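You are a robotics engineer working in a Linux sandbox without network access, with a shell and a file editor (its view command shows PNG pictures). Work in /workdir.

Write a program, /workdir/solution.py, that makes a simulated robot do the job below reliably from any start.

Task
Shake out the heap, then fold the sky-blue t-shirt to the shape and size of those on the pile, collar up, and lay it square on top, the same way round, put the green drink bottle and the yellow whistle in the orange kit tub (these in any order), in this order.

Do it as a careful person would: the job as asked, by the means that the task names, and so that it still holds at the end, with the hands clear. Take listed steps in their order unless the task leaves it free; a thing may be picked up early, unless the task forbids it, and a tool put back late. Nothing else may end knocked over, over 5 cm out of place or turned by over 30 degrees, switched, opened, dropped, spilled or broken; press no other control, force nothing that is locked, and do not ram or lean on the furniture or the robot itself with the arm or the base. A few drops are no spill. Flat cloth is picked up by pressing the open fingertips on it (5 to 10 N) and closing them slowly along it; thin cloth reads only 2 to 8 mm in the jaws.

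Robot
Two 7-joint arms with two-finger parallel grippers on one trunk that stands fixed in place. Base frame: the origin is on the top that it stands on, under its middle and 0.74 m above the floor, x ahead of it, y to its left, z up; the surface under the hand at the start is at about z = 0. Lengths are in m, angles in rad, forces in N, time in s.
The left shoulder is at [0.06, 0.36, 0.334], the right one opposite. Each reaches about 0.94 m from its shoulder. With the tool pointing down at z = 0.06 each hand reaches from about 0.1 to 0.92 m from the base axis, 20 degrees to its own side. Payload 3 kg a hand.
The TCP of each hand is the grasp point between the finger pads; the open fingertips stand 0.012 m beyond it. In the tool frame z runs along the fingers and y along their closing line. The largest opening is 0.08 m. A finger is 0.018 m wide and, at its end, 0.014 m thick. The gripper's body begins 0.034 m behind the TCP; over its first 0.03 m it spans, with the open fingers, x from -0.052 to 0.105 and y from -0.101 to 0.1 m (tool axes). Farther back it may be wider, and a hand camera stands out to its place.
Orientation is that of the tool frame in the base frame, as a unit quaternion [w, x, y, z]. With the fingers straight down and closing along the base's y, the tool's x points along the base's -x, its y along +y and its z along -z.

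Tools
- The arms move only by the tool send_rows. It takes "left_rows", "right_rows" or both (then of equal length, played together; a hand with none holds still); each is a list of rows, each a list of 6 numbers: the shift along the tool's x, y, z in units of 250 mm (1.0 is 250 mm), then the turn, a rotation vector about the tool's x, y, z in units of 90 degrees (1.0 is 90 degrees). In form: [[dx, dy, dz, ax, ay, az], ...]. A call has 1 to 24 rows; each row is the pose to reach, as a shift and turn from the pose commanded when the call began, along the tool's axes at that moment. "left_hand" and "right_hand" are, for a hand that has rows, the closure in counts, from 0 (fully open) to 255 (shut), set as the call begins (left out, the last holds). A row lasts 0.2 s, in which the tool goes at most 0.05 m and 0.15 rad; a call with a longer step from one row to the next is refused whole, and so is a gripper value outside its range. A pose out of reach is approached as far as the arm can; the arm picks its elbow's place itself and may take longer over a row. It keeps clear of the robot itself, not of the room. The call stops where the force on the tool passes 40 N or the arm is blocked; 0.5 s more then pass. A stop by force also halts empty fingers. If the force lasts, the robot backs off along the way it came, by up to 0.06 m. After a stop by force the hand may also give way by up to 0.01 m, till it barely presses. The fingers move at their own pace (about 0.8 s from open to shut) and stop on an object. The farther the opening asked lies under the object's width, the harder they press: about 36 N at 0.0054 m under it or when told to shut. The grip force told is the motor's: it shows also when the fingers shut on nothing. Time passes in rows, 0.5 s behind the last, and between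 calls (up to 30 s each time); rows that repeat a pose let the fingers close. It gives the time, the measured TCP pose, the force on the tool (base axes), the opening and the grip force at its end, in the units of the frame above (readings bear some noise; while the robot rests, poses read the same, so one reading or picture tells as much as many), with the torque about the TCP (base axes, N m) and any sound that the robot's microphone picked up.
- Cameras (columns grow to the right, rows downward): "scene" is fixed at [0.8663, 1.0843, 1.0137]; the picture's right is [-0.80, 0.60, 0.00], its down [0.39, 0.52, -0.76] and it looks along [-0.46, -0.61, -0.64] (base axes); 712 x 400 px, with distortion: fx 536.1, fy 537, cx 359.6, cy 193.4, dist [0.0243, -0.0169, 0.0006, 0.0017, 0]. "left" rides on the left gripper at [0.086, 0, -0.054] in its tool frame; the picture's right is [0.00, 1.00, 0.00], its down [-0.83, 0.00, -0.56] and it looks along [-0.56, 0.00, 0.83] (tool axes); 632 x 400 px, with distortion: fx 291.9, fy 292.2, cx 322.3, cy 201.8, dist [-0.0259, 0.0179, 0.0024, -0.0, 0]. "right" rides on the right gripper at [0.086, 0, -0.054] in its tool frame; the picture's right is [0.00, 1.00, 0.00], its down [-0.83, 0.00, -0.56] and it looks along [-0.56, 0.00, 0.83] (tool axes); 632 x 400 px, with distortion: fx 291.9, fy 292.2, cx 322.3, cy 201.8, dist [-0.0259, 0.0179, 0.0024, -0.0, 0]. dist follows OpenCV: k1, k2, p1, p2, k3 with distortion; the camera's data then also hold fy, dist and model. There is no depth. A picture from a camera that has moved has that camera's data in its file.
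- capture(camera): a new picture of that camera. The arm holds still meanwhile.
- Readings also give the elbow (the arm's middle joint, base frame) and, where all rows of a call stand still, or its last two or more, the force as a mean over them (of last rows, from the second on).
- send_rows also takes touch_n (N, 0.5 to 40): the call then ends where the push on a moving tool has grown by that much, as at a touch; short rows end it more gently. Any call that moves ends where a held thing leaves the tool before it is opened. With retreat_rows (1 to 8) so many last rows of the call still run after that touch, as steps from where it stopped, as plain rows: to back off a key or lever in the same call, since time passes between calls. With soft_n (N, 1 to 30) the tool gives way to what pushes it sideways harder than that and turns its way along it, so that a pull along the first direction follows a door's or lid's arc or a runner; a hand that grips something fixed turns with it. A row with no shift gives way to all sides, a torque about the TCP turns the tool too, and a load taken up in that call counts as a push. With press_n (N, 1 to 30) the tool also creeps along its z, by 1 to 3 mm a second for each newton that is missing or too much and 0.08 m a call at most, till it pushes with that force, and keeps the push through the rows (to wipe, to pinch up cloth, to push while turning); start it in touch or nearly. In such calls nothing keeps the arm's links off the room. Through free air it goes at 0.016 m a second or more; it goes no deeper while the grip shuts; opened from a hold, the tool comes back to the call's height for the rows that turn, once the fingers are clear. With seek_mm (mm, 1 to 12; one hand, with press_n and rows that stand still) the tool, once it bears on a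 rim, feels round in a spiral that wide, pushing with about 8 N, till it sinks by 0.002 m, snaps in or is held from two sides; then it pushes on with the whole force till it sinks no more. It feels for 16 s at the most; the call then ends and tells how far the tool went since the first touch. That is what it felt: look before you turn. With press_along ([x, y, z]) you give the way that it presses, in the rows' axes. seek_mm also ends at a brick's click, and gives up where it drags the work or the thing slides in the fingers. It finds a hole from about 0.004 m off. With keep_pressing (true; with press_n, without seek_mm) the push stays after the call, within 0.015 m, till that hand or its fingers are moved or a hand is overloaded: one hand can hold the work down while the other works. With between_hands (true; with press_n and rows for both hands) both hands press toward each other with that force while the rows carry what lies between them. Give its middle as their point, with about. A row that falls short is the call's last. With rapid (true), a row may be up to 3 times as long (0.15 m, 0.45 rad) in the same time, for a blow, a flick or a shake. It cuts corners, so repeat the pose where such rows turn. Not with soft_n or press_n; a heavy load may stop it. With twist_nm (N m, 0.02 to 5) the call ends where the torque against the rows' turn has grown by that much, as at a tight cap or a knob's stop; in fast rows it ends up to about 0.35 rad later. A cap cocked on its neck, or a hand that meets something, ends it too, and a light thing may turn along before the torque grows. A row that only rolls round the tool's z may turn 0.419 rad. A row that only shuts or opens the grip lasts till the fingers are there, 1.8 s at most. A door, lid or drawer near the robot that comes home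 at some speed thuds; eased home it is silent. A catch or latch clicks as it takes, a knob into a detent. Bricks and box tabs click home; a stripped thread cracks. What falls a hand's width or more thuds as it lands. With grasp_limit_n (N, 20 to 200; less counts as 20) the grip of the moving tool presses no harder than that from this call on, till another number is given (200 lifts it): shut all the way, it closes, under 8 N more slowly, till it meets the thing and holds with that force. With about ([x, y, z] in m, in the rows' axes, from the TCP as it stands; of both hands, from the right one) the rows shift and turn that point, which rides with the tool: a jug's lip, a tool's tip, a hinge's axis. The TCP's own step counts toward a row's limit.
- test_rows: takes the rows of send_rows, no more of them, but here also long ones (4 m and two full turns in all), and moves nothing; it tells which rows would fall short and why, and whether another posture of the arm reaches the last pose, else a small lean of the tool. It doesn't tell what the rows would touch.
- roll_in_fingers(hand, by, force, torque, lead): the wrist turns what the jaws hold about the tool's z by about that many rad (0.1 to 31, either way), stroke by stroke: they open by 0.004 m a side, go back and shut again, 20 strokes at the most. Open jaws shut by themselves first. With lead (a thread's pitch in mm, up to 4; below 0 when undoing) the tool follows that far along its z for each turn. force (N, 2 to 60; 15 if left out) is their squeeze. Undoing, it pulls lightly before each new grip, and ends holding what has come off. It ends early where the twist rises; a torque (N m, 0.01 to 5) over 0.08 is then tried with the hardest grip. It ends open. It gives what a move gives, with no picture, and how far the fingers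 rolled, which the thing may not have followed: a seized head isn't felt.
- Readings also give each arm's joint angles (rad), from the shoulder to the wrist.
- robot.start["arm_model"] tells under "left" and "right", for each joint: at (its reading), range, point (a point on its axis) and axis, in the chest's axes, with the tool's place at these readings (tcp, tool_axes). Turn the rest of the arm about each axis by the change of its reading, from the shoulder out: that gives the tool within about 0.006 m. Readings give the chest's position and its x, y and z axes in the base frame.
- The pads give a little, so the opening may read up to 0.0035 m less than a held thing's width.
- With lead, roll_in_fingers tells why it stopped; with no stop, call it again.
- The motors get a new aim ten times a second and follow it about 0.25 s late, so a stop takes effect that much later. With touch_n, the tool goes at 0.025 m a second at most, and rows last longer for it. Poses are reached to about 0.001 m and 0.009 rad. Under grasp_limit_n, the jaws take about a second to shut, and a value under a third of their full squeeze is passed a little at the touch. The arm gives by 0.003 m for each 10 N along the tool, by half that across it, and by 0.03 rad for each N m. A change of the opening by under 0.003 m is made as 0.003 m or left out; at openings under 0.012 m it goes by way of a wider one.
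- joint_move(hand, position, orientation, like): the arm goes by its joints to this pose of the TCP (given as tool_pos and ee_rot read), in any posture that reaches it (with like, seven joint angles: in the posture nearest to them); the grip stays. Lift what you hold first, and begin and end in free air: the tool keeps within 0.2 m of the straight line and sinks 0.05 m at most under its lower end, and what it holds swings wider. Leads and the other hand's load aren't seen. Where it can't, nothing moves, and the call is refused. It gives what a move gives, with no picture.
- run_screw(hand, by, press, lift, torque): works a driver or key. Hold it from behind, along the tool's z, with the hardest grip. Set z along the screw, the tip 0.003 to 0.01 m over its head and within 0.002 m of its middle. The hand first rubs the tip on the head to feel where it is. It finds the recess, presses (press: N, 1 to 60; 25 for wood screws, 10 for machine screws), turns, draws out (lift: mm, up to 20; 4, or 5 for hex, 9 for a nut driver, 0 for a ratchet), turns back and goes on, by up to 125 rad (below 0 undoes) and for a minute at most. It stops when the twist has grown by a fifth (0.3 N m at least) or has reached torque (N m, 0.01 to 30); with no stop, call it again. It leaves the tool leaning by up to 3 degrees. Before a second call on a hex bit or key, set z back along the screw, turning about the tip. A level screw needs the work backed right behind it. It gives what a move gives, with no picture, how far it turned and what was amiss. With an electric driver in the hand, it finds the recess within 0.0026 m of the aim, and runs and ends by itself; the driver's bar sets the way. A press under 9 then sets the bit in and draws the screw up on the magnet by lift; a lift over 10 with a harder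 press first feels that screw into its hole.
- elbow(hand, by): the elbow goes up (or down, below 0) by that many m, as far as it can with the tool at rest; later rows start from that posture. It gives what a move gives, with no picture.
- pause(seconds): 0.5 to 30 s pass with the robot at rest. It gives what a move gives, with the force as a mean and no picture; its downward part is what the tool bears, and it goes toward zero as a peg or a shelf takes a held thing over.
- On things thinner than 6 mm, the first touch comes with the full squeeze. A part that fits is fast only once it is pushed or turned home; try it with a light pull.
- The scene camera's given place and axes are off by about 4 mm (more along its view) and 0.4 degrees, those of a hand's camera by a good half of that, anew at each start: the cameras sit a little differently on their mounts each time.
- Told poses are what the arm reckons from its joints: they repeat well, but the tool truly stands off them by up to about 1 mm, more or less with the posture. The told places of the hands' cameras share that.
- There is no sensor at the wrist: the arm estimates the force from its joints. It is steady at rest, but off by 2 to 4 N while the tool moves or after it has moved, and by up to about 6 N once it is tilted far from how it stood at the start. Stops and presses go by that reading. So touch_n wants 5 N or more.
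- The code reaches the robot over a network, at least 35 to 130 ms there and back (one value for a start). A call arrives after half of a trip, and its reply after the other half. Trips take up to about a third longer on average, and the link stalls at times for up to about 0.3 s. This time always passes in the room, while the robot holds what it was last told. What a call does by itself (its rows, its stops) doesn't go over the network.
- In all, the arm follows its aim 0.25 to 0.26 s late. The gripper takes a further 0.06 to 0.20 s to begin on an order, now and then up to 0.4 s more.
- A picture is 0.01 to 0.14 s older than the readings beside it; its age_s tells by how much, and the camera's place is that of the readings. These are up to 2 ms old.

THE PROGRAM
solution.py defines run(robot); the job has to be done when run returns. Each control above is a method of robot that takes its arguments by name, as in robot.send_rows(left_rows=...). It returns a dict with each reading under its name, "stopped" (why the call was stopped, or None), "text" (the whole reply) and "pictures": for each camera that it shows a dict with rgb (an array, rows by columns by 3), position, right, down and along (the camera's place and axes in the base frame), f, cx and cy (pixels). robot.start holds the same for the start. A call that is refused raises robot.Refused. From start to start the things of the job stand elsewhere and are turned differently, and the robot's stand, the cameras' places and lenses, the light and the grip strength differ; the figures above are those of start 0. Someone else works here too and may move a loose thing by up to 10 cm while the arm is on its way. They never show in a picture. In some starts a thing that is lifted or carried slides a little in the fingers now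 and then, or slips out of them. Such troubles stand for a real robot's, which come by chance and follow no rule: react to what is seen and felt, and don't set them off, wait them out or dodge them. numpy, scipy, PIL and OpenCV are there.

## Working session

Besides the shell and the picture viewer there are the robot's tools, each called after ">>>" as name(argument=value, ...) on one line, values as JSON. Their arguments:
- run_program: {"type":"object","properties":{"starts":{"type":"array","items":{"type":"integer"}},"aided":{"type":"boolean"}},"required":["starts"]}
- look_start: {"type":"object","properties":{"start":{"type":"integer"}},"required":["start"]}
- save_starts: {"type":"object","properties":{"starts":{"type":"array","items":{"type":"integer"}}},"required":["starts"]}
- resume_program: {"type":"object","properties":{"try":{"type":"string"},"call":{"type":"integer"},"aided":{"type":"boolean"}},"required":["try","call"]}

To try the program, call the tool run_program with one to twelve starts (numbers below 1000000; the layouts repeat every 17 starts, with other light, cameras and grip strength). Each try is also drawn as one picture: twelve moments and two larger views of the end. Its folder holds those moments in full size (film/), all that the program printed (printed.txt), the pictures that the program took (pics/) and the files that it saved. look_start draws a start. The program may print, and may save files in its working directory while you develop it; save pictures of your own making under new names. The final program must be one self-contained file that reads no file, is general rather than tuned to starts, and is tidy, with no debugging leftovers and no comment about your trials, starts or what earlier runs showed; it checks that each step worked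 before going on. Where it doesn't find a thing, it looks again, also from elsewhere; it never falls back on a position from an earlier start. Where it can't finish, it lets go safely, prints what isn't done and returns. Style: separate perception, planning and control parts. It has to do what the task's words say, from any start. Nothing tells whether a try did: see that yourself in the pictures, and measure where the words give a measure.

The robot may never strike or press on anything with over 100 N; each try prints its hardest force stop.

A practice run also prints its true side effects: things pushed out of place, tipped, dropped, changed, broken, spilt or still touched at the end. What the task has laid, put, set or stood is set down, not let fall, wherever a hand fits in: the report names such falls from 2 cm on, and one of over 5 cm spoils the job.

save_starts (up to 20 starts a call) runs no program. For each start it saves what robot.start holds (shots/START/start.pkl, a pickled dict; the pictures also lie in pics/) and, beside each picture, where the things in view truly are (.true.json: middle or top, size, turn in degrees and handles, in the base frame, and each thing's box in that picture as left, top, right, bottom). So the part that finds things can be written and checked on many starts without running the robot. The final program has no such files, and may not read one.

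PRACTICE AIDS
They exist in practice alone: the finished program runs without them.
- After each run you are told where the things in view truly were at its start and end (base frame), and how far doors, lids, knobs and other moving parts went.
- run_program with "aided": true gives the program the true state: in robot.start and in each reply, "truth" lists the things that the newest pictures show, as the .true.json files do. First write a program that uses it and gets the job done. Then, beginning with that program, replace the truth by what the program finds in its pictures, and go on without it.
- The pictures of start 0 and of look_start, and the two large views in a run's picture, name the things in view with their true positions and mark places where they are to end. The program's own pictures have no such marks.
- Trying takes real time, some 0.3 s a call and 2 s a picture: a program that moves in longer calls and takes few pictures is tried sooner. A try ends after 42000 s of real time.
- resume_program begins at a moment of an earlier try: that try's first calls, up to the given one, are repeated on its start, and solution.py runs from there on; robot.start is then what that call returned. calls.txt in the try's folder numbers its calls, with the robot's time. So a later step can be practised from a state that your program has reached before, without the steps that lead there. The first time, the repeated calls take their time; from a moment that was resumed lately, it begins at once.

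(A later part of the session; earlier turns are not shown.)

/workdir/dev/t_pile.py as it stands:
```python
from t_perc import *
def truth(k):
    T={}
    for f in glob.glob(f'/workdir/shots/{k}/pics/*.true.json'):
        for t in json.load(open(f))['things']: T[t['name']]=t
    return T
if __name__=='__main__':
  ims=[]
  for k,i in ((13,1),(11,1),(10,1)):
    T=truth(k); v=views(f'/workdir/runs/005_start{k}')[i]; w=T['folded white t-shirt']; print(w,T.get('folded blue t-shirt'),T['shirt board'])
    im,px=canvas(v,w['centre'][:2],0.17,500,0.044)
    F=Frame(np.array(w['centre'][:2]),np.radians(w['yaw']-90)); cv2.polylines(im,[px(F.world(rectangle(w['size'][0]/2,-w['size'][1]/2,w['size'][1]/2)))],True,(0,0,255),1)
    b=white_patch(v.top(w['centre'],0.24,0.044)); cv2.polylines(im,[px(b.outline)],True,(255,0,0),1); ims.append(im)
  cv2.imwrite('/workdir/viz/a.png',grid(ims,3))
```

```bash
cd /workdir/dev; cp -r src src_013; cat ed.py; cat t_job.py
```

```text
def sub(p,pairs):
    s=open(p).read()
    for a,b in pairs:
        assert s.count(a)==1,(p,a,s.count(a))
        s=s.replace(a,b)
    open(p,'w').write(s)
def cut(p,a,b,new):
    s=open(p).read(); assert s.count(a)==1,(a,s.count(a)); i=s.index(a); j=s.index(b,i) if b else len(s)
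    open(p,'w').write(s[:i]+new+s[j:])
H,E,MAP,K,P,C,J=['/workdir/dev/src/'+n for n in ('0_head.py','1_perception.py','2_map.py','3_kit.py','4_planning.py','5_control.py','6_job.py')]
import sys,importlib,time,glob; sys.path.insert(0,'/workdir/dev')
import numpy as np
from mock import Mock
from t_perc import views
from t_pile import truth
import main as M, stub
from scipy import ndimage
PA={2:-0.1,3:0.35,5:-0.15,6:0.2,8:0.05,13:0.1,16:-0.23}
for k in map(int,sys.argv[1:]):
  for front in (False,True):
    importlib.reload(M); t0=time.time(); R=Mock(k); V=views(f'/workdir/runs/005_start{k}')[:2]
    rep=R.reply
    def reply():
        r=rep(); r['left_force']=r['right_force']=[0,0,8]; return r
    R.reply=reply
    arms=M.Arms(R); arms.picture=lambda h:None; eyes=M.Eyes(arms); T0=M.TableMap(V)
    g=ndimage.binary_dilation(T0.of('green'),iterations=9)&~T0.of('orange','wood','yellow')
    class M2(M.TableMap):
        def of(s,*n):
            s.kind[g]=2; return M.TableMap.of(s,*n)
    eyes.table=M2(V)
    w=truth(k).get('folded white t-shirt'); c=eyes.table.spot('white',0.008)
    pile=M.Box(M.Frame(c if k!=15 else np.array([0.1,0.57]),np.pi if k in (0,15) else PA.get(k,0.05)),np.array([0.189,0.229]))
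    def heap(near,h,z):
        s=eyes.table.spot('shirt',0.008); eyes.arms.look(s,h); return max([M.find_shirt(v,s) for v in V if M.find_shirt(v,s)],key=lambda b:b.area)
    print('start',k,'far',front); stub.rehearse(M,eyes,front,heap)
    W=M.ShirtWork(arms,eyes,pile)
    try: W.do()
    except M.Trouble as e: print('TROUBLE',e)
    print('  calls',R.n,'t %.0f'%R.t,'cpu %.0f'%(time.time()-t0),'bad',len(R.bad),[b for i,b in enumerate(R.bad) if i==0 or R.bad[i-1][0]!=b[0]])
```

```bash
cd /workdir/dev; wc -l src/*; cat src/0_head.py; cat src/4_planning.py
```

```text
  124 src/0_head.py
  307 src/1_perception.py
   69 src/2_map.py
   75 src/3_kit.py
  377 src/4_planning.py
  263 src/5_control.py
  335 src/6_job.py
 1550 total
"""Shake out and fold a t-shirt, lay it on the pile, and pack the kit tub.

Parts: geometry, perception (hand cameras), planning, control, and the job itself.
Lengths are in m and angles in rad, in the base frame unless noted otherwise.
"""
from collections import namedtuple

import cv2
import numpy as np
from scipy import ndimage
from scipy.optimize import least_squares
from scipy.spatial import cKDTree
from scipy.spatial.transform import Rotation

# --- The robot ---
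HANDS = ("left", "right")
SIDE = {"left": 1.0, "right": -1.0}
SHOULDER = {"left": np.array([0.06, 0.36]), "right": np.array([0.06, -0.36])}
SHOULDER_Z = 0.334
REACH = (0.29, 0.79)        # from the shoulder's axis, fingers straight down
SHOULDER_ROOM = 0.24        # what a wrist keeps from the other shoulder's axis
TRUNK_ROOM = 0.14           # ... and from the trunk's
FULL_GAP = 0.08
TIP = 0.012                 # the fingertips stand this far beyond the TCP
CAMERA_PLACE = np.array([0.086, 0.0, -0.054])
CAMERA_TILT = np.arctan2(0.56, 0.83)
# The hand's body from above, as discs: (along the heading, along the closing line, radius).
HAND_BODY = np.array([[0, -0.08, 0.03], [0, -0.04, 0.032], [0, 0.04, 0.032], [0, 0.08, 0.03],
                      [0.028, 0, 0.028], [-0.045, 0, 0.025], [-0.082, 0, 0.026]])

# --- The things ---
LAYER = 0.0022              # thickness of the cloth
HEM_HALF = 0.1625
SHIRT_LENGTH = 0.435
# One half of the flat shirt: (across, along from the hem to the collar).
SHIRT_HALF = np.array([[HEM_HALF, 0.0], [0.162, 0.25], [0.2, 0.245], [0.238, 0.335],
                       [0.15, 0.402], [0.055, SHIRT_LENGTH], [0.02, 0.42]])
SHIRT_OUTLINE = np.vstack([SHIRT_HALF, SHIRT_HALF[::-1] * [-1, 1]])
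# ... and the part of it that has to be there for the shirt to count as flat.
SHIRT_BODY = np.array([[0.145, 0.012], [0.145, 0.25], [0.135, 0.37], [0.06, 0.408], [0.02, 0.39]])
CORNER_INSET = 0.013        # from a corner along the edge to the middle of the fingers
PILE_TOP = 0.05
TUB_SIZE = (0.16, 0.12)
TUB_RIM = 0.058
TUB_FLOOR = 0.012
BOARD_TOP = 0.008
BOTTLE_RADIUS = 0.027
BOTTLE_PROFILE = ((0.002, 0.026), (0.1, BOTTLE_RADIUS), (0.128, 0.02), (0.14, 0.006))   # (height, radius)
BOTTLE_MIDDLE, BOTTLE_CAP = 0.06, 0.124


class Trouble(Exception):
    """A step did not work and cannot be repeated."""


class Spoilt(Exception):
    """The shirt has to be spread out again."""


# =============================================================================
# Geometry
# =============================================================================

def unit(v):
    return np.asarray(v, float) / max(np.linalg.norm(v), 1e-9)


def norm(v):
    return float(np.linalg.norm(v))


def bearing(v):
    return float(np.arctan2(v[1], v[0]))


def toward(angle):
    return np.array([np.cos(angle), np.sin(angle)])


def wrap(angle):
    return (angle + np.pi) % (2 * np.pi) - np.pi


def at(point, z):
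    return np.array([point[0], point[1], z])


def other(hand):
    return "right" if hand == "left" else "left"


def rectangle(half_width, start, end):
    return np.array([[half_width, start], [half_width, end], [-half_width, end], [-half_width, start]])


def along_polygon(corners, spacing):
    """Points spread evenly along a closed polygon."""
    closed = np.vstack([corners, corners[:1]])
    run = np.r_[0, np.cumsum(np.linalg.norm(np.diff(closed, axis=0), axis=1))]
    steps = np.linspace(0, run[-1], max(int(run[-1] / spacing), 4), endpoint=False)
    return np.column_stack([np.interp(steps, run, closed[:, k]) for k in (0, 1)])


class Frame(namedtuple("Frame", "origin angle")):
    """A frame on the table. Local points are (across, along); `angle` is the bearing of along."""

    @property
    def along(self):
        return toward(self.angle)

    @property
    def across(self):
        return toward(self.angle - np.pi / 2)

    def world(self, local):
        return self.origin + np.asarray(local, float) @ np.array([self.across, self.along])

    def local(self, points):
        return (np.asarray(points, float) - self.origin) @ np.array([self.across, self.along]).T

    def shifted(self, across, along):
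        return Frame(self.world([across, along]), self.angle)


# =============================================================================
# Planning
# =============================================================================
# A hand's way is an array of waypoints (x, y, z, yaw, pitch). Yaw is the heading, square to the
# closing line and away from the camera; pitch tips the fingers toward the heading.

SAFE_Z = 0.19               # clears the standing bottle
PINCH_Z = TIP + 0.0013      # the fingertips bear on one layer of cloth, but never on the bare table
PINCH_GAP = 0.034           # opening for a pinch at an edge
PINCH_OUTSIDE = 0.003       # the outer finger comes down this far outside the edge
PINCH_GIVE = 0.0017
FOLD_SLACK = 0.007          # cloth that a fold's bend takes up
COMB_HEIGHT = 0.005
COMB_GAP = 0.018
COMB_LENGTH = 0.04
HEAP_GAP = 0.05
HEM_HANG = 0.43             # how far the shirt hangs down from its hem
SLEEVE_HANG = 0.34          # ... and from its sleeves
LAY_LEAD = 0.03
WIDEST_SPAN = 0.56
SIDE_ARC, CROSS_ARC = 0.95, 0.8
CARRY_GAP, CARRY_ACROSS, CARRY_LEAD, CARRY_DROOP, CARRY_END_Z = 0.04, 0.0, 0.02, 0.03, 0.026
CARRY_SPEED, CARRY_COMB, NUDGES = 0.12, 0.04, 2
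LAY_SPEED, FOLD_SPEED = 0.3, 0.2
SIDE_BEND, CROSS_BEND = 0.005, 0.012
SIZE_TOLERANCE = 0.022


def waypoint(point, z, yaw, pitch=0.0):
    return np.array([point[0], point[1], z, yaw, pitch])


def pinch_depth(gap=None):
    """How far inside the edge the cloth is held after a pinch."""
    return (PINCH_GAP if gap is None else gap) - PINCH_OUTSIDE


def reach_margin(hand, points, spare=0.0):
    """How far inside the hand's reach the points are; `spare` is what leaning the hand may add."""
    points = np.asarray(points)[..., :2]
    own, foreign = (np.linalg.norm(points - SHOULDER[h], axis=-1) for h in (hand, other(hand)))
    free = np.min([own - REACH[0], REACH[1] - own, foreign - SHOULDER_ROOM], axis=0) + spare
    return np.minimum(free, np.linalg.norm(points, axis=-1) - TRUNK_ROOM)


def arm_clearance(hand, point, obstacle):
    """How far an obstacle stays from the upper part of the arm whose hand is at a point."""
    arm, offset = 0.7 * (point - SHOULDER[hand]), obstacle - SHOULDER[hand]
    nearest = np.clip((offset * arm).sum(-1) / (arm * arm).sum(-1), 0, 1)[..., None] * arm
    return np.linalg.norm(offset - nearest, axis=-1)


def pair_margin(left, right, spare=0.0, clearance=0.18):
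    """Margin for both hands to be at their points at once, without the arms meeting."""
    apart = np.linalg.norm(left - right, axis=-1)
    uncrossed = left[..., 1] - right[..., 1] + np.interp(apart, [0.15, 0.28], [-0.07, 0.06])
    return np.min([reach_margin("left", left, spare), reach_margin("right", right, spare), uncrossed,
                   arm_clearance("left", left, right) - clearance,
                   arm_clearance("right", right, left) - clearance], axis=0)


def share(first, second, spare=0.0):
    """Which hand takes which of two points: the hands in the points' order, and the margin."""
    return max((HANDS, float(pair_margin(first, second, spare))),
               (HANDS[::-1], float(pair_margin(second, first, spare))), key=lambda choice: choice[1])


def within_wrist(hand, way):
    """The way with its yaws unwrapped and placed best in the wrist's range, and the margin left."""
    way = np.array(way, float)
    way[:, 3] = np.unwrap(way[:, 3])
    offset = way[:, :2] - SHOULDER[hand]
    turn = way[:, 3] - np.unwrap(np.arctan2(offset[:, 1], offset[:, 0])) + SIDE[hand] * 0.83
    shift = -2 * np.pi * np.round((turn.max() + turn.min()) / (4 * np.pi))
    way[:, 3] += shift
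    return way, 2.75 - np.abs(turn + shift).max()


def best_heading(table, hand, way, yaws):
    """The way turned by that of the yaws which suits the wrist and the surroundings best."""
    def merit(yaw):
        turned, margin = within_wrist(hand, way + [0, 0, 0, yaw, 0])
        low = [table.hand_clearance(w[:2], w[3]) for w in turned if w[2] < 0.025]
        return min([0.1 * margin, 0.025] + low) - 0.002 * yaws.index(yaw)

    return within_wrist(hand, way + [0, 0, 0, max(yaws, key=merit), 0])[0]


def facing_pair(middle, axis, apart, z):
    """Waypoints of two hands that face each other; `axis` is the bearing from right to left."""
    return {hand: waypoint(middle + SIDE[hand] * apart / 2 * toward(axis), z, axis - np.pi * (hand == "left"))
            for hand in HANDS}


def pair_ways(pairs):
    return {hand: within_wrist(hand, [pair[hand] for pair in pairs])[0] for hand in HANDS}


def pair_axis(left, right):
    return np.pi / 2 + wrap(bearing(left - right) - np.pi / 2)


# --- Where to lay the shirt ---

class Sites:
    """Margins for a shirt frame of one bearing, for many places of its origin at once.

    `left` is the sign of `across` on which the left hand works.
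    """

    GRID = np.stack(np.meshgrid(np.arange(0.12, 0.75, 0.01), np.arange(-0.4, 0.45, 0.01)), -1).reshape(-1, 2)

    def __init__(self, table, angle, origins=GRID):
        self.table, self.angle, self.origins = table, angle, origins
        self.frame = Frame(np.zeros(2), angle)
        self.left = left_side(self.frame)

    def place(self, across, along):
        return self.origins + self.frame.world([across, along])

    def cloth(self, polygon):
        inner = (polygon + polygon.mean(0)) / 2
        points = np.vstack([polygon, along_polygon(polygon, 0.05), along_polygon(inner, 0.08)])
        return np.min([self.table.room(self.table.cloth_room, self.place(*p)) for p in points], axis=0)

    def hand(self, across, along, yaws):
        return 0.01 + np.max([self.table.hand_clearance(self.place(across, along), self.angle + yaw)
                              for yaw in yaws], axis=0)

    def pair(self, across, along, spare, clearance=0.18):
        return pair_margin(self.place(self.left * across, along), self.place(-self.left * across, along), spare, clearance)

    def facing(self, across, along, spare=0.02):
        """Two hands that face each other across the shirt, down at the table."""
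        return np.min([self.pair(across, along, spare)]
                      + [self.hand(s * across, along, [s * np.pi / 2]) for s in (-1, 1)], axis=0)

    def aloft(self, across, alongs):
        return np.min([self.pair(across, along, 0.06, 0.225) for along in alongs], axis=0)

    def folding(self):
        """The least margin over all that the hands do to fold a shirt lying here."""
        margins = [self.facing(0.078, along) for along in (0.4, -0.02)]
        margins.append(self.cloth(rectangle(0.09, -0.04, 0.0)))
        for s in (-1, 1):
            hems = np.array([self.place(s * across, 0.015) for across in (0.145, 0.01)])
            sleeves = np.array([self.place(s * across, 0.32) for across in (0.215, -0.05)])
            margins += [np.maximum(pair_margin(hems, sleeves, 0.02).min(0), pair_margin(sleeves, hems, 0.02).min(0)),
                        self.hand(s * 0.145, 0.015, [0, np.pi]), self.hand(s * 0.215, 0.32, [0, np.pi])]
        return np.min(margins, axis=0)

    def hem_lay(self):
        return np.min([self.cloth(SHIRT_OUTLINE), self.facing(0.15, 0.0),
                       self.aloft(0.15, (0.25, pinch_depth() + HEM_HANG + LAY_LEAD))], axis=0)

    def sleeve_lay(self):
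        outline = np.vstack([rectangle(0.17, -0.03, 0.28), [[-0.24, 0.28], [0.24, 0.28]]])
        return np.min([self.cloth(outline), self.facing(0.215, 0.28, 0.04), self.facing(0.15, 0.02, 0.0),
                       self.aloft(0.215, (0.05, 0.28 - SLEEVE_HANG - LAY_LEAD))], axis=0)


def left_side(frame):
    return 1.0 if frame.across[1] > 0 else -1.0


def best_site(table, angles, margin):
    """The frame, at one of the bearings, where a margin (a function of `Sites`) is widest."""
    choices = []
    for angle in angles:
        sites = Sites(table, wrap(angle))
        margins = margin(sites)
        choices.append((margins.max(), Frame(sites.origins[np.argmax(margins)], sites.angle)))
    return max(choices, key=lambda choice: choice[0])[1]


def plan_folding_site(table, left):
    """Where to lay the shirt by its hem for folding: hem near for `left` < 0, hem far otherwise."""
    angles = np.radians(np.arange(-75, 76, 7.5)) + np.pi * (left > 0)
    return best_site(table, angles, lambda sites: np.minimum(sites.folding(), sites.hem_lay()))


def plan_first_site(table):
    """Where to lay the shirt by its sleeves."""
    angles = np.radians(np.arange(-60, 61, 10))

    def merit(sites):
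        off_middle = np.linalg.norm(sites.place(0, 0.14) - table.middle, axis=1)
        return np.minimum(sites.sleeve_lay(), 0.03) - 0.05 * off_middle - 0.02 * abs(np.sin(sites.angle))

    return best_site(table, np.r_[angles, angles + np.pi], merit)


def plan_lay(grips, site, apart, end, direction, hang):
    """Ways for two hands that take cloth at `grips`, shake it out and trail it flat onto a site.

    The hands travel in the `direction` (a sign) along the site and stop at `end`; `apart` is their
    distance before and after the stretch. The stages: pinch, lift, stretch, shake, lay.
    """
    points, left = {hand: grip[:2] for hand, grip in grips.items()}, left_side(site)
    first, last = pair_axis(points["left"], points["right"]), pair_axis(site.world([left, 0]), site.world([-left, 0]))
    middle, span = (points["left"] + points["right"]) / 2, norm(points["left"] - points["right"])

    def station(t):
        return site.world([0, end - direction * (1 - t) * (hang + LAY_LEAD)])

    over, top = station(0.3), hang + 0.06
    turns = np.linspace(0, 1, 2 + int(abs(last - first) / 0.3))[1:]
    lift = [facing_pair(middle, first, span, 0.12), facing_pair(middle, first, apart[0], hang + 0.02)]
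    lift += [facing_pair(middle + t * (over - middle), first + t * (last - first), apart[0], top) for t in turns]
    shake = [facing_pair(over, last, apart[1], top + rise) for rise in (0.09, -0.01, 0.08, 0.0)]
    lay = [facing_pair(station(t), last, apart[1], z)
           for t, z in ((0, hang + 0.03), (0.9, 0.058), (1, TIP + COMB_HEIGHT + LAYER))]
    stages = [[grips], lift, [facing_pair(over, last, apart[1], top)], shake + lay]
    ways = pair_ways([pair for stage in stages for pair in stage])
    ends = np.cumsum([len(stage) for stage in stages])
    return [{hand: way[end - len(stage):end] for hand, way in ways.items()} for stage, end in zip(stages, ends)]


def narrowed(ways, apart):
    """The ways of two hands, brought no farther apart than that."""
    span = ways["left"][:, :2] - ways["right"][:, :2]
    excess = span * np.maximum(1 - apart / np.linalg.norm(span, axis=1, keepdims=True), 0) / 2
    return {hand: way - SIDE[hand] * np.pad(excess, ((0, 0), (0, 3))) for hand, way in ways.items()}


# --- Heap, folds and carry ---

def plan_pair_grips(table, points, turns=(0,)):
    """Waypoints for two hands to pinch at points, facing each other but for a turn; and the margin."""
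    axis, grips = pair_axis(points["left"], points["right"]), {}
    margins = [pair_margin(points["left"], points["right"], 0.02)]
    for hand, point in points.items():
        yaws = [axis - np.pi * (hand == "left") + turn for turn in turns]
        rooms = [min(table.hand_clearance(point, yaw) + 0.012, 0.02) for yaw in yaws]
        grips[hand] = waypoint(point, TIP, yaws[int(np.argmax(rooms))])
        margins += [max(rooms), table.room(table.finger_room, point) - 0.015]
    return grips, float(min(margins))


def plan_heap_drag(table, corners):
    """One hand draws the heap by a corner to where both hands can take it."""
    t = np.linspace(0, 1, 14)[:, None]
    heights = np.r_[TIP, np.full(len(t) - 2, 0.07), 0.03]
    ends = [np.array([x, y]) for x in np.arange(0.32, 0.53, 0.05) for y in np.arange(-0.2, 0.21, 0.04)]
    choices = []
    for corner, inward in corners:
        start = corner + 0.03 * inward
        hand = choose_hand(start)

        def merit(track):
            behind = np.linalg.norm(track - track[-1], axis=1)
            tails = [track[np.argmin(np.abs(behind - length))] for length in (0.3, 0.43)]
            grips = [plan_pair_grips(table, dict(zip(share(tail, track[-1])[0], (tail, track[-1])))) for tail in tails]
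            return (min(grips[0][1], grips[1][1], reach_margin(hand, track, 0.06).min())
                    + 0.1 * np.minimum(table.room(table.cloth_room, track[2:]), 0.14).mean()
                    + 0.1 * min(*table.room(table.cloth_room, np.array(tails + [track[-1]])), 0.16))

        track = max((start + t * (end - start) + np.sin(np.pi * t) * bow * toward(bearing(end - start) + np.pi / 2)
                     for end in ends for bow in (-0.12, -0.06, 0, 0.06, 0.12)), key=merit)
        yaws = [bearing(inward) + flip + turn for turn in (0, 0.4, -0.4, 0.8, -0.8, 1.2, -1.2) for flip in (0, np.pi)]
        way = best_heading(table, hand, np.array([waypoint(p, z, 0.0) for p, z in zip(track, heights)]), yaws)
        margin = min(reach_margin(hand, start, 0.03), table.hand_clearance(start, way[0, 3]) + 0.01, 0.03)
        choices.append((margin - 0.02 * norm(start - table.middle), hand, way))
    return max(choices, key=lambda choice: choice[0])[1:]


def fold_arc(start, end, height, land_z, count):
    """Waypoints (yaw still zero) that turn a flap over without pulling at the cloth under it."""
    t = np.linspace(0, 1, count + 1)
    z = TIP + LAYER + height * (1 - np.abs(2 * t - 1) ** 1.5) + t * (land_z - TIP - LAYER)
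    return np.array([waypoint(start + s * (end - start), h, 0.0) for s, h in zip(t, z)])


def plan_side_fold(table, frame, side, edges, crease):
    """Ways that fold one side in at across = side * crease; `edges` are its hem and sleeve points."""
    hands, _ = share(*edges, 0.02)
    ways = {}
    for hand, edge, facing in zip(hands, edges, (0.0, np.pi)):
        across, along = frame.local(edge)
        flap = side * across - pinch_depth() - crease
        start, end = (frame.world([side * u, along]) for u in (crease + flap, crease - flap + FOLD_SLACK))
        arc = fold_arc(start, end, SIDE_ARC * flap, TIP + COMB_HEIGHT + 2 * LAYER, 8)
        ways[hand] = best_heading(table, hand, arc, [frame.angle + facing, frame.angle + facing + np.pi])
    return ways


def plan_cross_fold(frame, edges, crease):
    """Ways that fold the collar end over at along = crease; `edges` are the two shoulder points."""
    hands, _ = share(*edges, 0.02)
    ways = {}
    for hand, edge in zip(hands, edges):
        across, along = frame.local(edge)
        flap = along - pinch_depth() - crease
        start, end = (frame.world([across, v]) for v in (crease + flap, crease - flap + 2.5 * FOLD_SLACK))
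        arc = fold_arc(start, end, CROSS_ARC * flap, TIP + COMB_HEIGHT + 4 * LAYER, 14)
        ways[hand] = within_wrist(hand, arc + [0, 0, 0, frame.angle + np.sign(across) * np.pi / 2, 0.2])[0]
    return ways


def plan_carry(table, package, support, goal):
    """The hand and its way that lifts the folded shirt by its fold and trails it down on the pile."""
    length = package.size[1]
    side = -np.sign(goal.local(package.frame.origin)[0]) * CARRY_ACROSS
    lever = np.array([side * (package.size[0] / 2 - 0.025), length / 2 - pinch_depth(CARRY_GAP)])
    hand = choose_hand(package.frame.world(lever), goal.world(lever))
    tail = np.array([-side * package.size[0] / 2, -length / 2]) - lever
    hang = norm(tail) + TIP + CARRY_DROOP
    back = unit(tail) * (hang + CARRY_LEAD)
    top = PILE_TOP + hang + 0.02
    first, last = package.frame.world(lever + 0.5 * back), goal.world(lever + back)
    track = [(package.frame.world(lever), support + TIP, 0), (package.frame.world(lever + 0.1 * back), support + 0.06, 0),
             (first, top, 0), ((first + last) / 2, top, 0.5), (last, top, 1),
             (goal.world(lever + 0.08 * back), PILE_TOP + CARRY_END_Z + 0.02, 1), (goal.world(lever), PILE_TOP + CARRY_END_Z, 1)]
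    turn = wrap(goal.angle - package.frame.angle)
    ways = [within_wrist(hand, [waypoint(point, z, package.frame.angle + grip + t * whole) for point, z, t in track])
            for whole in (turn, turn - 2 * np.pi * np.sign(turn)) for grip in (-np.pi / 2, np.pi / 2)]

    def merit(choice):
        way, margin = choice
        outward = way[-1, :2] - SHOULDER[hand]
        facing = np.cos(way[-1, 3] - bearing(outward)) * (norm(outward) < REACH[0])
        return (min(0.1 * margin, table.hand_clearance(way[0, :2], way[0, 3]) + 0.02, 0.015)
                + 0.01 * facing - 0.001 * abs(way[-1, 3] - way[0, 3]))

    return hand, max(ways, key=merit)[0]


def plan_pull(table, hand, package, lever, normal, track, angles, heights):
    """A way that takes the folded shirt at `lever`, closing along `normal`, and draws it along a track."""
    way = np.array([waypoint(p, z, angle - angles[0]) for p, z, angle in zip(track, heights, angles)])
    yaw = bearing(package.frame.world(normal) - package.frame.origin) + np.pi / 2
    return best_heading(table, hand, way, [yaw, yaw + np.pi])


# --- The kit ---

def choose_hand(*points):
    return max(HANDS, key=lambda hand: min(reach_margin(hand, point) for point in points))


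def plan_parking(table, bottle, tub, keep_off):
    """A free place for the bottle, far from where the shirt is handled."""
    spots = table.xy[table.of("table") & table.on_table]
    margins = [table.room(table.cloth_room, spots) - 0.065, table.room(table.hand_room, spots) - 0.11, spots[:, 0] - 0.2]
    margins += [np.linalg.norm(spots - point, axis=1) - distance for point, distance in keep_off]
    merits = [np.minimum(np.min(margins + [reach_margin(hand, spots) - 0.01], axis=0), 0.015)
              + min(reach_margin(hand, bottle, 0.02), 0) + 0.01 * (hand == choose_hand(tub)) for hand in HANDS]
    return spots[np.argmax(np.max(merits, axis=0) + 0.15 * np.abs(spots[:, 1] - table.middle[1]))]


def any_way_round(point):
    return [Frame(point, k * np.pi / 4) for k in range(8)]


def tub_places(tub, item, whistle):
    """Frames for a thing in the tub: the whistle goes into a corner, the bottle clear of it."""
    if whistle is None:
        return [Frame(tub.world([u * 0.017, v * 0.034]), tub.angle + np.pi * (v < 0)) for u in (-1, 1) for v in (-1, 1)]
    u, v = np.where(tub.local(whistle.frame.origin) < 0, -1, 1)
    if item.standing:
        return [Frame(tub.world([-u * 0.006, -v * 0.028]), angle) for angle in np.arange(12) * np.pi / 6]
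    return [Frame(tub.world([-u * 0.001, -v * 0.004]), bearing(tub.world([-u * 0.38, v * 0.92]) - tub.origin))]


def plan_transfers(table, item, places):
    """Ways to take a thing to one of the places, best first: (hand, grasp and release waypoints)."""
    choices = []
    for hand in HANDS:
        for yaw in item.frame.angle + np.arange(0, 8, 1 if item.standing else 4) * np.pi / 4:
            for place in places:
                way, margin = within_wrist(hand, [waypoint(item.frame.origin, item.z, yaw), waypoint(
                    place.origin, item.z, yaw + wrap(place.angle - item.frame.angle))])
                room = table.hand_clearance(way[0, :2], way[0, 3]) if item.z < 0.02 else 1.0
                outward = sum(np.cos(w[3] - bearing(w[:2] - SHOULDER[hand])) for w in way)
                choices.append((min(0.1 * margin, reach_margin(hand, way).min(), 0.03) + 0.2 * min(room, 0.01)
                                + 0.002 * outward, hand, way))
    return [choice[1:] for choice in sorted(choices, key=lambda choice: -choice[0])]
```

```bash
cd /workdir/dev; cat src/5_control.py
```

```text
# =============================================================================
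# Control
# =============================================================================

ROW_TIME = 0.2
FAST, STEADY, SLOW, CREEP = 0.48, 0.22, 0.1, 0.01       # m/s
REST_POSTURE = [-0.23, -0.6, 0.0, 2.1, 0.0, 0.7, -0.23]


def attitude(hand, way_point):
    """The tool's axes at a waypoint, leaning in or out only as far as the arm's reach asks."""
    point, (yaw, pitch) = way_point[:3], way_point[3:]
    upright = Rotation.from_euler("ZY", [yaw, -pitch]).as_matrix() @ np.diag([-1.0, 1.0, -1.0])
    axis = np.cross(at(unit(point[:2] - SHOULDER[hand]), 0), [0, 0, 1.0])

    def leaning(lean):
        axes = Rotation.from_rotvec(axis * lean).as_matrix() @ upright
        flange = point - 0.207 * axes[:, 2]
        arm = flange - at(SHOULDER[hand], SHOULDER_Z)
        wrist = norm(arm - 0.088 * unit(arm - axes[:, 2] * (arm @ axes[:, 2])))
        return axes, wrist, norm(flange[:2] - SHOULDER[other(hand)])

    lean, (axes, wrist, room) = 0.0, leaning(0.0)
    while (wrist > 0.7 or room < SHOULDER_ROOM - 0.02) and lean < 0.9:
        lean += 0.01
        axes, wrist, room = leaning(lean)
    while wrist < 0.224 and lean > -0.6 and point[2] < 0.36:
        lean -= 0.01
        axes, wrist, room = leaning(lean)
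    return axes


def fingertip_dip(hand, way_point, gap):
    """How much lower than those of an upright hand the fingertips reach at a waypoint."""
    return np.abs(attitude(hand, way_point)[2]) @ [0.009, gap / 2 + 0.014, TIP] - TIP


def eye_waypoint(hand, camera, yaw=0.0, lean=0.17):
    """The waypoint that puts the hand's camera at a place, looking down and `lean` ahead."""
    axes = Rotation.from_euler("ZY", [yaw, CAMERA_TILT - lean]).as_matrix() @ np.diag([-1.0, 1.0, -1.0])
    point = np.asarray(camera) - axes @ CAMERA_PLACE
    return within_wrist(hand, [waypoint(point, point[2], yaw, lean - CAMERA_TILT)])[0][0]


class Arms:
    """Moves the two hands along waypoints and takes their pictures."""

    def __init__(self, robot):
        self.robot, self.reading = robot, robot.start
        self.casts, self.aim, self.place = {}, {}, {}
        for hand in HANDS:
            self._adopt(hand)

    def pose(self, hand):
        w, x, y, z = self.reading[hand + "_ee_rot"]
        return np.array(self.reading[hand + "_tool_pos"], float), Rotation.from_quat([x, y, z, w]).as_matrix()

    def gap(self, hand):
        return self.reading[hand + "_finger_gap"]

    def force(self, hand):
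        return np.array(self.reading[hand + "_force"], float)

    def _adopt(self, hand):
        """Carry on from where the hand really is."""
        point, axes = self.aim[hand] = self.pose(hand)
        yaw = bearing(axes[:2, 1]) - np.pi / 2
        pitch = np.arctan2(axes[:2, 2] @ toward(yaw), -axes[2, 2])
        self.place[hand] = within_wrist(hand, [waypoint(point, point[2], yaw, pitch)])[0][0]

    def _poses(self, ways, speeds):
        """Row by row, the waypoint and the pose of each hand."""
        rapid = max(speeds) > 0.245
        most_turn = 0.32 if rapid else 0.13
        place, pose, rows = {h: self.place[h] for h in ways}, {h: self.aim[h] for h in ways}, []
        for k, speed in enumerate(speeds):
            steps = {h: ways[h][k] - place[h] for h in ways}
            if k < len(speeds) - 1 and all(not step.any() for step in steps.values()):
                continue
            count = max(int(np.ceil(max(norm(s[:3]) / (speed * ROW_TIME), norm(s[3:]) / most_turn, 1) - 1e-6))
                        for s in steps.values())
            for i in range(1, count + 1):
                mid = {h: place[h] + steps[h] * i / count for h in ways}
                turns = {h: Rotation.from_matrix(pose[h][1].T @ attitude(h, mid[h])).as_rotvec() for h in ways}
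                parts = max(int(np.ceil(max(norm(turn) / (1.1 * most_turn), 1))) for turn in turns.values())
                for t in np.arange(1, parts + 1) / parts:
                    rows.append({h: (mid[h], (pose[h][0] + t * (mid[h][:3] - pose[h][0]),
                                              pose[h][1] @ Rotation.from_rotvec(t * turns[h]).as_matrix()))
                                 for h in ways})
                pose = {h: rows[-1][h][1] for h in ways}
            place = {h: ways[h][k] for h in ways}
        return rows, rapid

    def _row(self, hand, pose):
        point, axes = self.aim[hand]
        turn = Rotation.from_matrix(axes.T @ pose[1]).as_rotvec()
        return [float(v) for v in np.r_[axes.T @ (pose[0] - point) / 0.25, turn / (np.pi / 2)]]

    def move(self, ways, speed=STEADY, gap=None, **options):
        """Follow the ways, one speed for all or one for each leg. True if the hands got there."""
        ways = {hand: np.array(way, float) for hand, way in ways.items()}
        rows, rapid = self._poses(ways, np.broadcast_to(speed, len(next(iter(ways.values())))))
        if rapid:
            options["rapid"] = True
        for first in range(0, len(rows), 24):
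            chunk = rows[first:first + 24]
            for hand in ways:
                options[hand + "_rows"] = [self._row(hand, row[hand][1]) for row in chunk]
                if gap is not None:
                    options[hand + "_hand"] = int(round(255 * (1 - gap / FULL_GAP)))
            self.reading = self.robot.send_rows(**options)
            arrived = not self.reading["stopped"] and all(self._is_at(h, chunk[-1][h][1]) for h in ways)
            for hand in ways:
                self.place[hand], self.aim[hand] = chunk[-1][hand]
                if not arrived or "press_n" in options:
                    self._adopt(hand)
            if not arrived:
                return False
        return True

    def _is_at(self, hand, pose):
        point, axes = self.pose(hand)
        return norm(point - pose[0]) < 0.012 and Rotation.from_matrix(axes.T @ pose[1]).magnitude() < 0.06

    def can_follow(self, hand, way):
        """Whether the robot says that the hand alone can follow the way from where it is."""
        rows, _ = self._poses({hand: np.array(way)}, [0.7] * len(way))
        chosen = [rows[int(k)] for k in np.linspace(0, len(rows) - 1, min(len(rows), 24))]
        try:
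            reply = self.robot.test_rows(**{hand + "_rows": [self._row(hand, row[hand][1]) for row in chosen]})
        except self.robot.Refused:
            return False
        return "fall short" not in reply["text"]

    def shifted(self, hand, offset=(0, 0), rise=0.0):
        return self.place[hand] + np.r_[offset, rise, 0, 0]

    def raised(self, hand, z=SAFE_Z):
        return self.shifted(hand, rise=max(z - self.place[hand][2], 0))

    def route(self, hand, goal, height=SAFE_Z):
        """Up, round the arm's own base, over the goal and down to it."""
        start, over = self.raised(hand, height), np.r_[goal[:2], max(goal[2], height), goal[3:]]
        between = start + np.array([[0.33], [0.67]]) * (over - start)
        radii = [norm(w[:2] - SHOULDER[hand]) for w in (start, over)]
        for w in between:
            outward = w[:2] - SHOULDER[hand]
            w[:2] = SHOULDER[hand] + unit(outward) * max(norm(outward), min(*radii, 0.4))
        return np.array([start, *between, over, goal])

    def travel(self, goals, gap=None, insist=True):
        """Take empty hands to waypoints, over everything on the table; a hand with none goes to rest."""
        def go(hands):
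            return self.move({hand: self.route(hand, goals[hand]) for hand in hands}, FAST, gap)

        resting = {hand: self.rest_waypoint(hand) for hand in HANDS if hand not in goals}
        goals = {**{h: w for h, w in resting.items() if norm(w - self.place[h]) > 0.02}, **goals}
        for hand in HANDS:
            if np.abs(self.reading[hand + "_joint angles"])[[0, 2]].max() > 1.9:
                self._unwind(hand)
        if not goals or go(list(goals)):
            return
        for attempt in range(2):
            if all([go([hand]) for hand in goals]):
                return
            for hand in HANDS:
                self._unwind(hand)
        if insist:
            raise Trouble("the hands cannot get to where they are needed")

    def _unwind(self, hand):
        """Take an empty hand to its rest, with the elbow straight up."""
        rest = self.rest_waypoint(hand)
        if not self.move({hand: [self.raised(hand, 0.25)]}, FAST) and self.place[hand][2] < 0.12:
            return
        x, y, z, w = Rotation.from_matrix(attitude(hand, rest)).as_quat()
        try:
            self.reading = self.robot.joint_move(hand=hand, position=[float(v) for v in rest[:3]],
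                                                 orientation=[float(v) for v in (w, x, y, z)], like=REST_POSTURE)
        except self.robot.Refused:
            self.move({hand: self.route(hand, rest)}, FAST)
        self._adopt(hand)

    def rest_waypoint(self, hand):
        return waypoint((0.36, 0.43 * SIDE[hand]), 0.5, 0.0)

    def picture(self, hand):
        view = View(self.robot.capture(camera=hand)["pictures"][hand], self.casts.get(hand))
        self.casts[hand] = view.cast
        return view

    def look(self, point, height):
        """A picture of a place from above, or from as near to that as an arm gets."""
        hand = "left" if point[1] > 0 else "right"
        outward = point[:2] - SHOULDER[hand]
        if outward[0] < 0.15 and SIDE[hand] * outward[1] > 0.15:
            yaw, ahead = bearing(outward), 0.0
        else:
            yaw, ahead = 0.0, max(0.27 - point[0], -0.03)
        eye = eye_waypoint(hand, at(point[:2] + ahead * toward(yaw), height), yaw, 0.13 - np.arctan(ahead / height))
        self.travel({hand: eye}, FULL_GAP, insist=False)
        return self.picture(hand)

    def squeeze(self, hands, gap, shifts=None, rows=5, **options):
        """Set the opening while the hands creep by their shifts."""
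        shifts = shifts or {}
        creep = np.minimum(np.arange(1, rows + 1) / 2, 1)
        ways = {hand: [self.shifted(hand, t * shifts.get(hand, np.zeros(2)) + 1e-4 * (k % 2))
                       for k, t in enumerate(creep)] for hand in hands}
        return self.move(ways, STEADY, gap, **options)

    def hover(self, starts, gap):
        self.travel({hand: np.r_[w[:2], max(w[2] + 0.09, 0.13), w[3:]] for hand, w in starts.items()}, gap)

    def pinch(self, grips, gap, inward=None, layers=1, support=0.0):
        """Press the open fingertips on cloth and close them, ending at the waypoints `grips`.

        With `inward`, the inner finger stands still while the outer one sweeps the edge up to it.
        """
        shifts = {hand: inward[hand] * gap / 2 if inward else np.zeros(2) for hand in grips}
        starts = {hand: np.r_[w[:2] - shifts[hand], support + PINCH_Z, w[3:]] for hand, w in grips.items()}
        floors = {hand: w[2] + fingertip_dip(hand, w, gap) for hand, w in starts.items()}
        self.hover(starts, gap)
        down = {hand: [np.r_[w[:2], floors[hand] + (layers - 1) * LAYER + rise, w[3:]] for rise in (0.05, 0.02, 0.006, 0)]
                for hand, w in starts.items()}
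        self.move(down, [STEADY, 0.15, 0.05, CREEP])
        for _ in range(3):
            # The arm gives like a spring: aiming this far under where it stands makes about 6 N.
            rises = {hand: max(self.pose(hand)[0][2] - PINCH_GIVE, floors[hand]) - self.place[hand][2] for hand in grips}
            if max(np.abs(list(rises.values()))) < 0.001:
                break
            self.move({hand: [self.shifted(hand, rise=rise)] for hand, rise in rises.items()}, 0.012)
        if not self.squeeze(grips, 0.0, shifts) or any(self.gap(hand) > 0.02 for hand in grips):
            self.squeeze(grips, 0.0, rows=3)
        return self.holds(grips)

    def holds(self, hands):
        return all(0.0012 < self.gap(hand) < 0.025 for hand in hands)

    def comb_off(self, hands, direction, length=None):
        """Open a little and stroke on low, so that the pinched edge is laid out, then lift."""
        length = COMB_LENGTH if length is None else length
        ways = {hand: [self.shifted(hand, direction * run, rise) for run, rise in
                       ((0.001, 0), (0.005, 0), (length, 0), (length + 0.008, 0.02))] for hand in hands}
        self.move(ways, [STEADY, STEADY, SLOW, STEADY], COMB_GAP)

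    def let_go(self, hands):
        self.squeeze(hands, 0.04, rows=3)
        self.move({hand: [self.shifted(hand, rise=0.05)] for hand in hands})

    def set_down(self, hands):
        """Bring whatever the hands still hold down to the table and let go of it."""
        for hand in hands:
            if 0.0012 < self.gap(hand) < 0.062 and self.place[hand][2] > 0.1:
                self.move({hand: [self.shifted(hand, rise=0.1 - self.place[hand][2])]})
        self.let_go(hands)

    def feel_down(self, hand, z, speed=0.025):
        """Lower the hand slowly until it touches something, but not below z."""
        drop = self.place[hand][2] - z
        self.move({hand: [self.shifted(hand, rise=-drop)]}, speed, touch_n=6)
        return bool(self.reading["stopped"])
```

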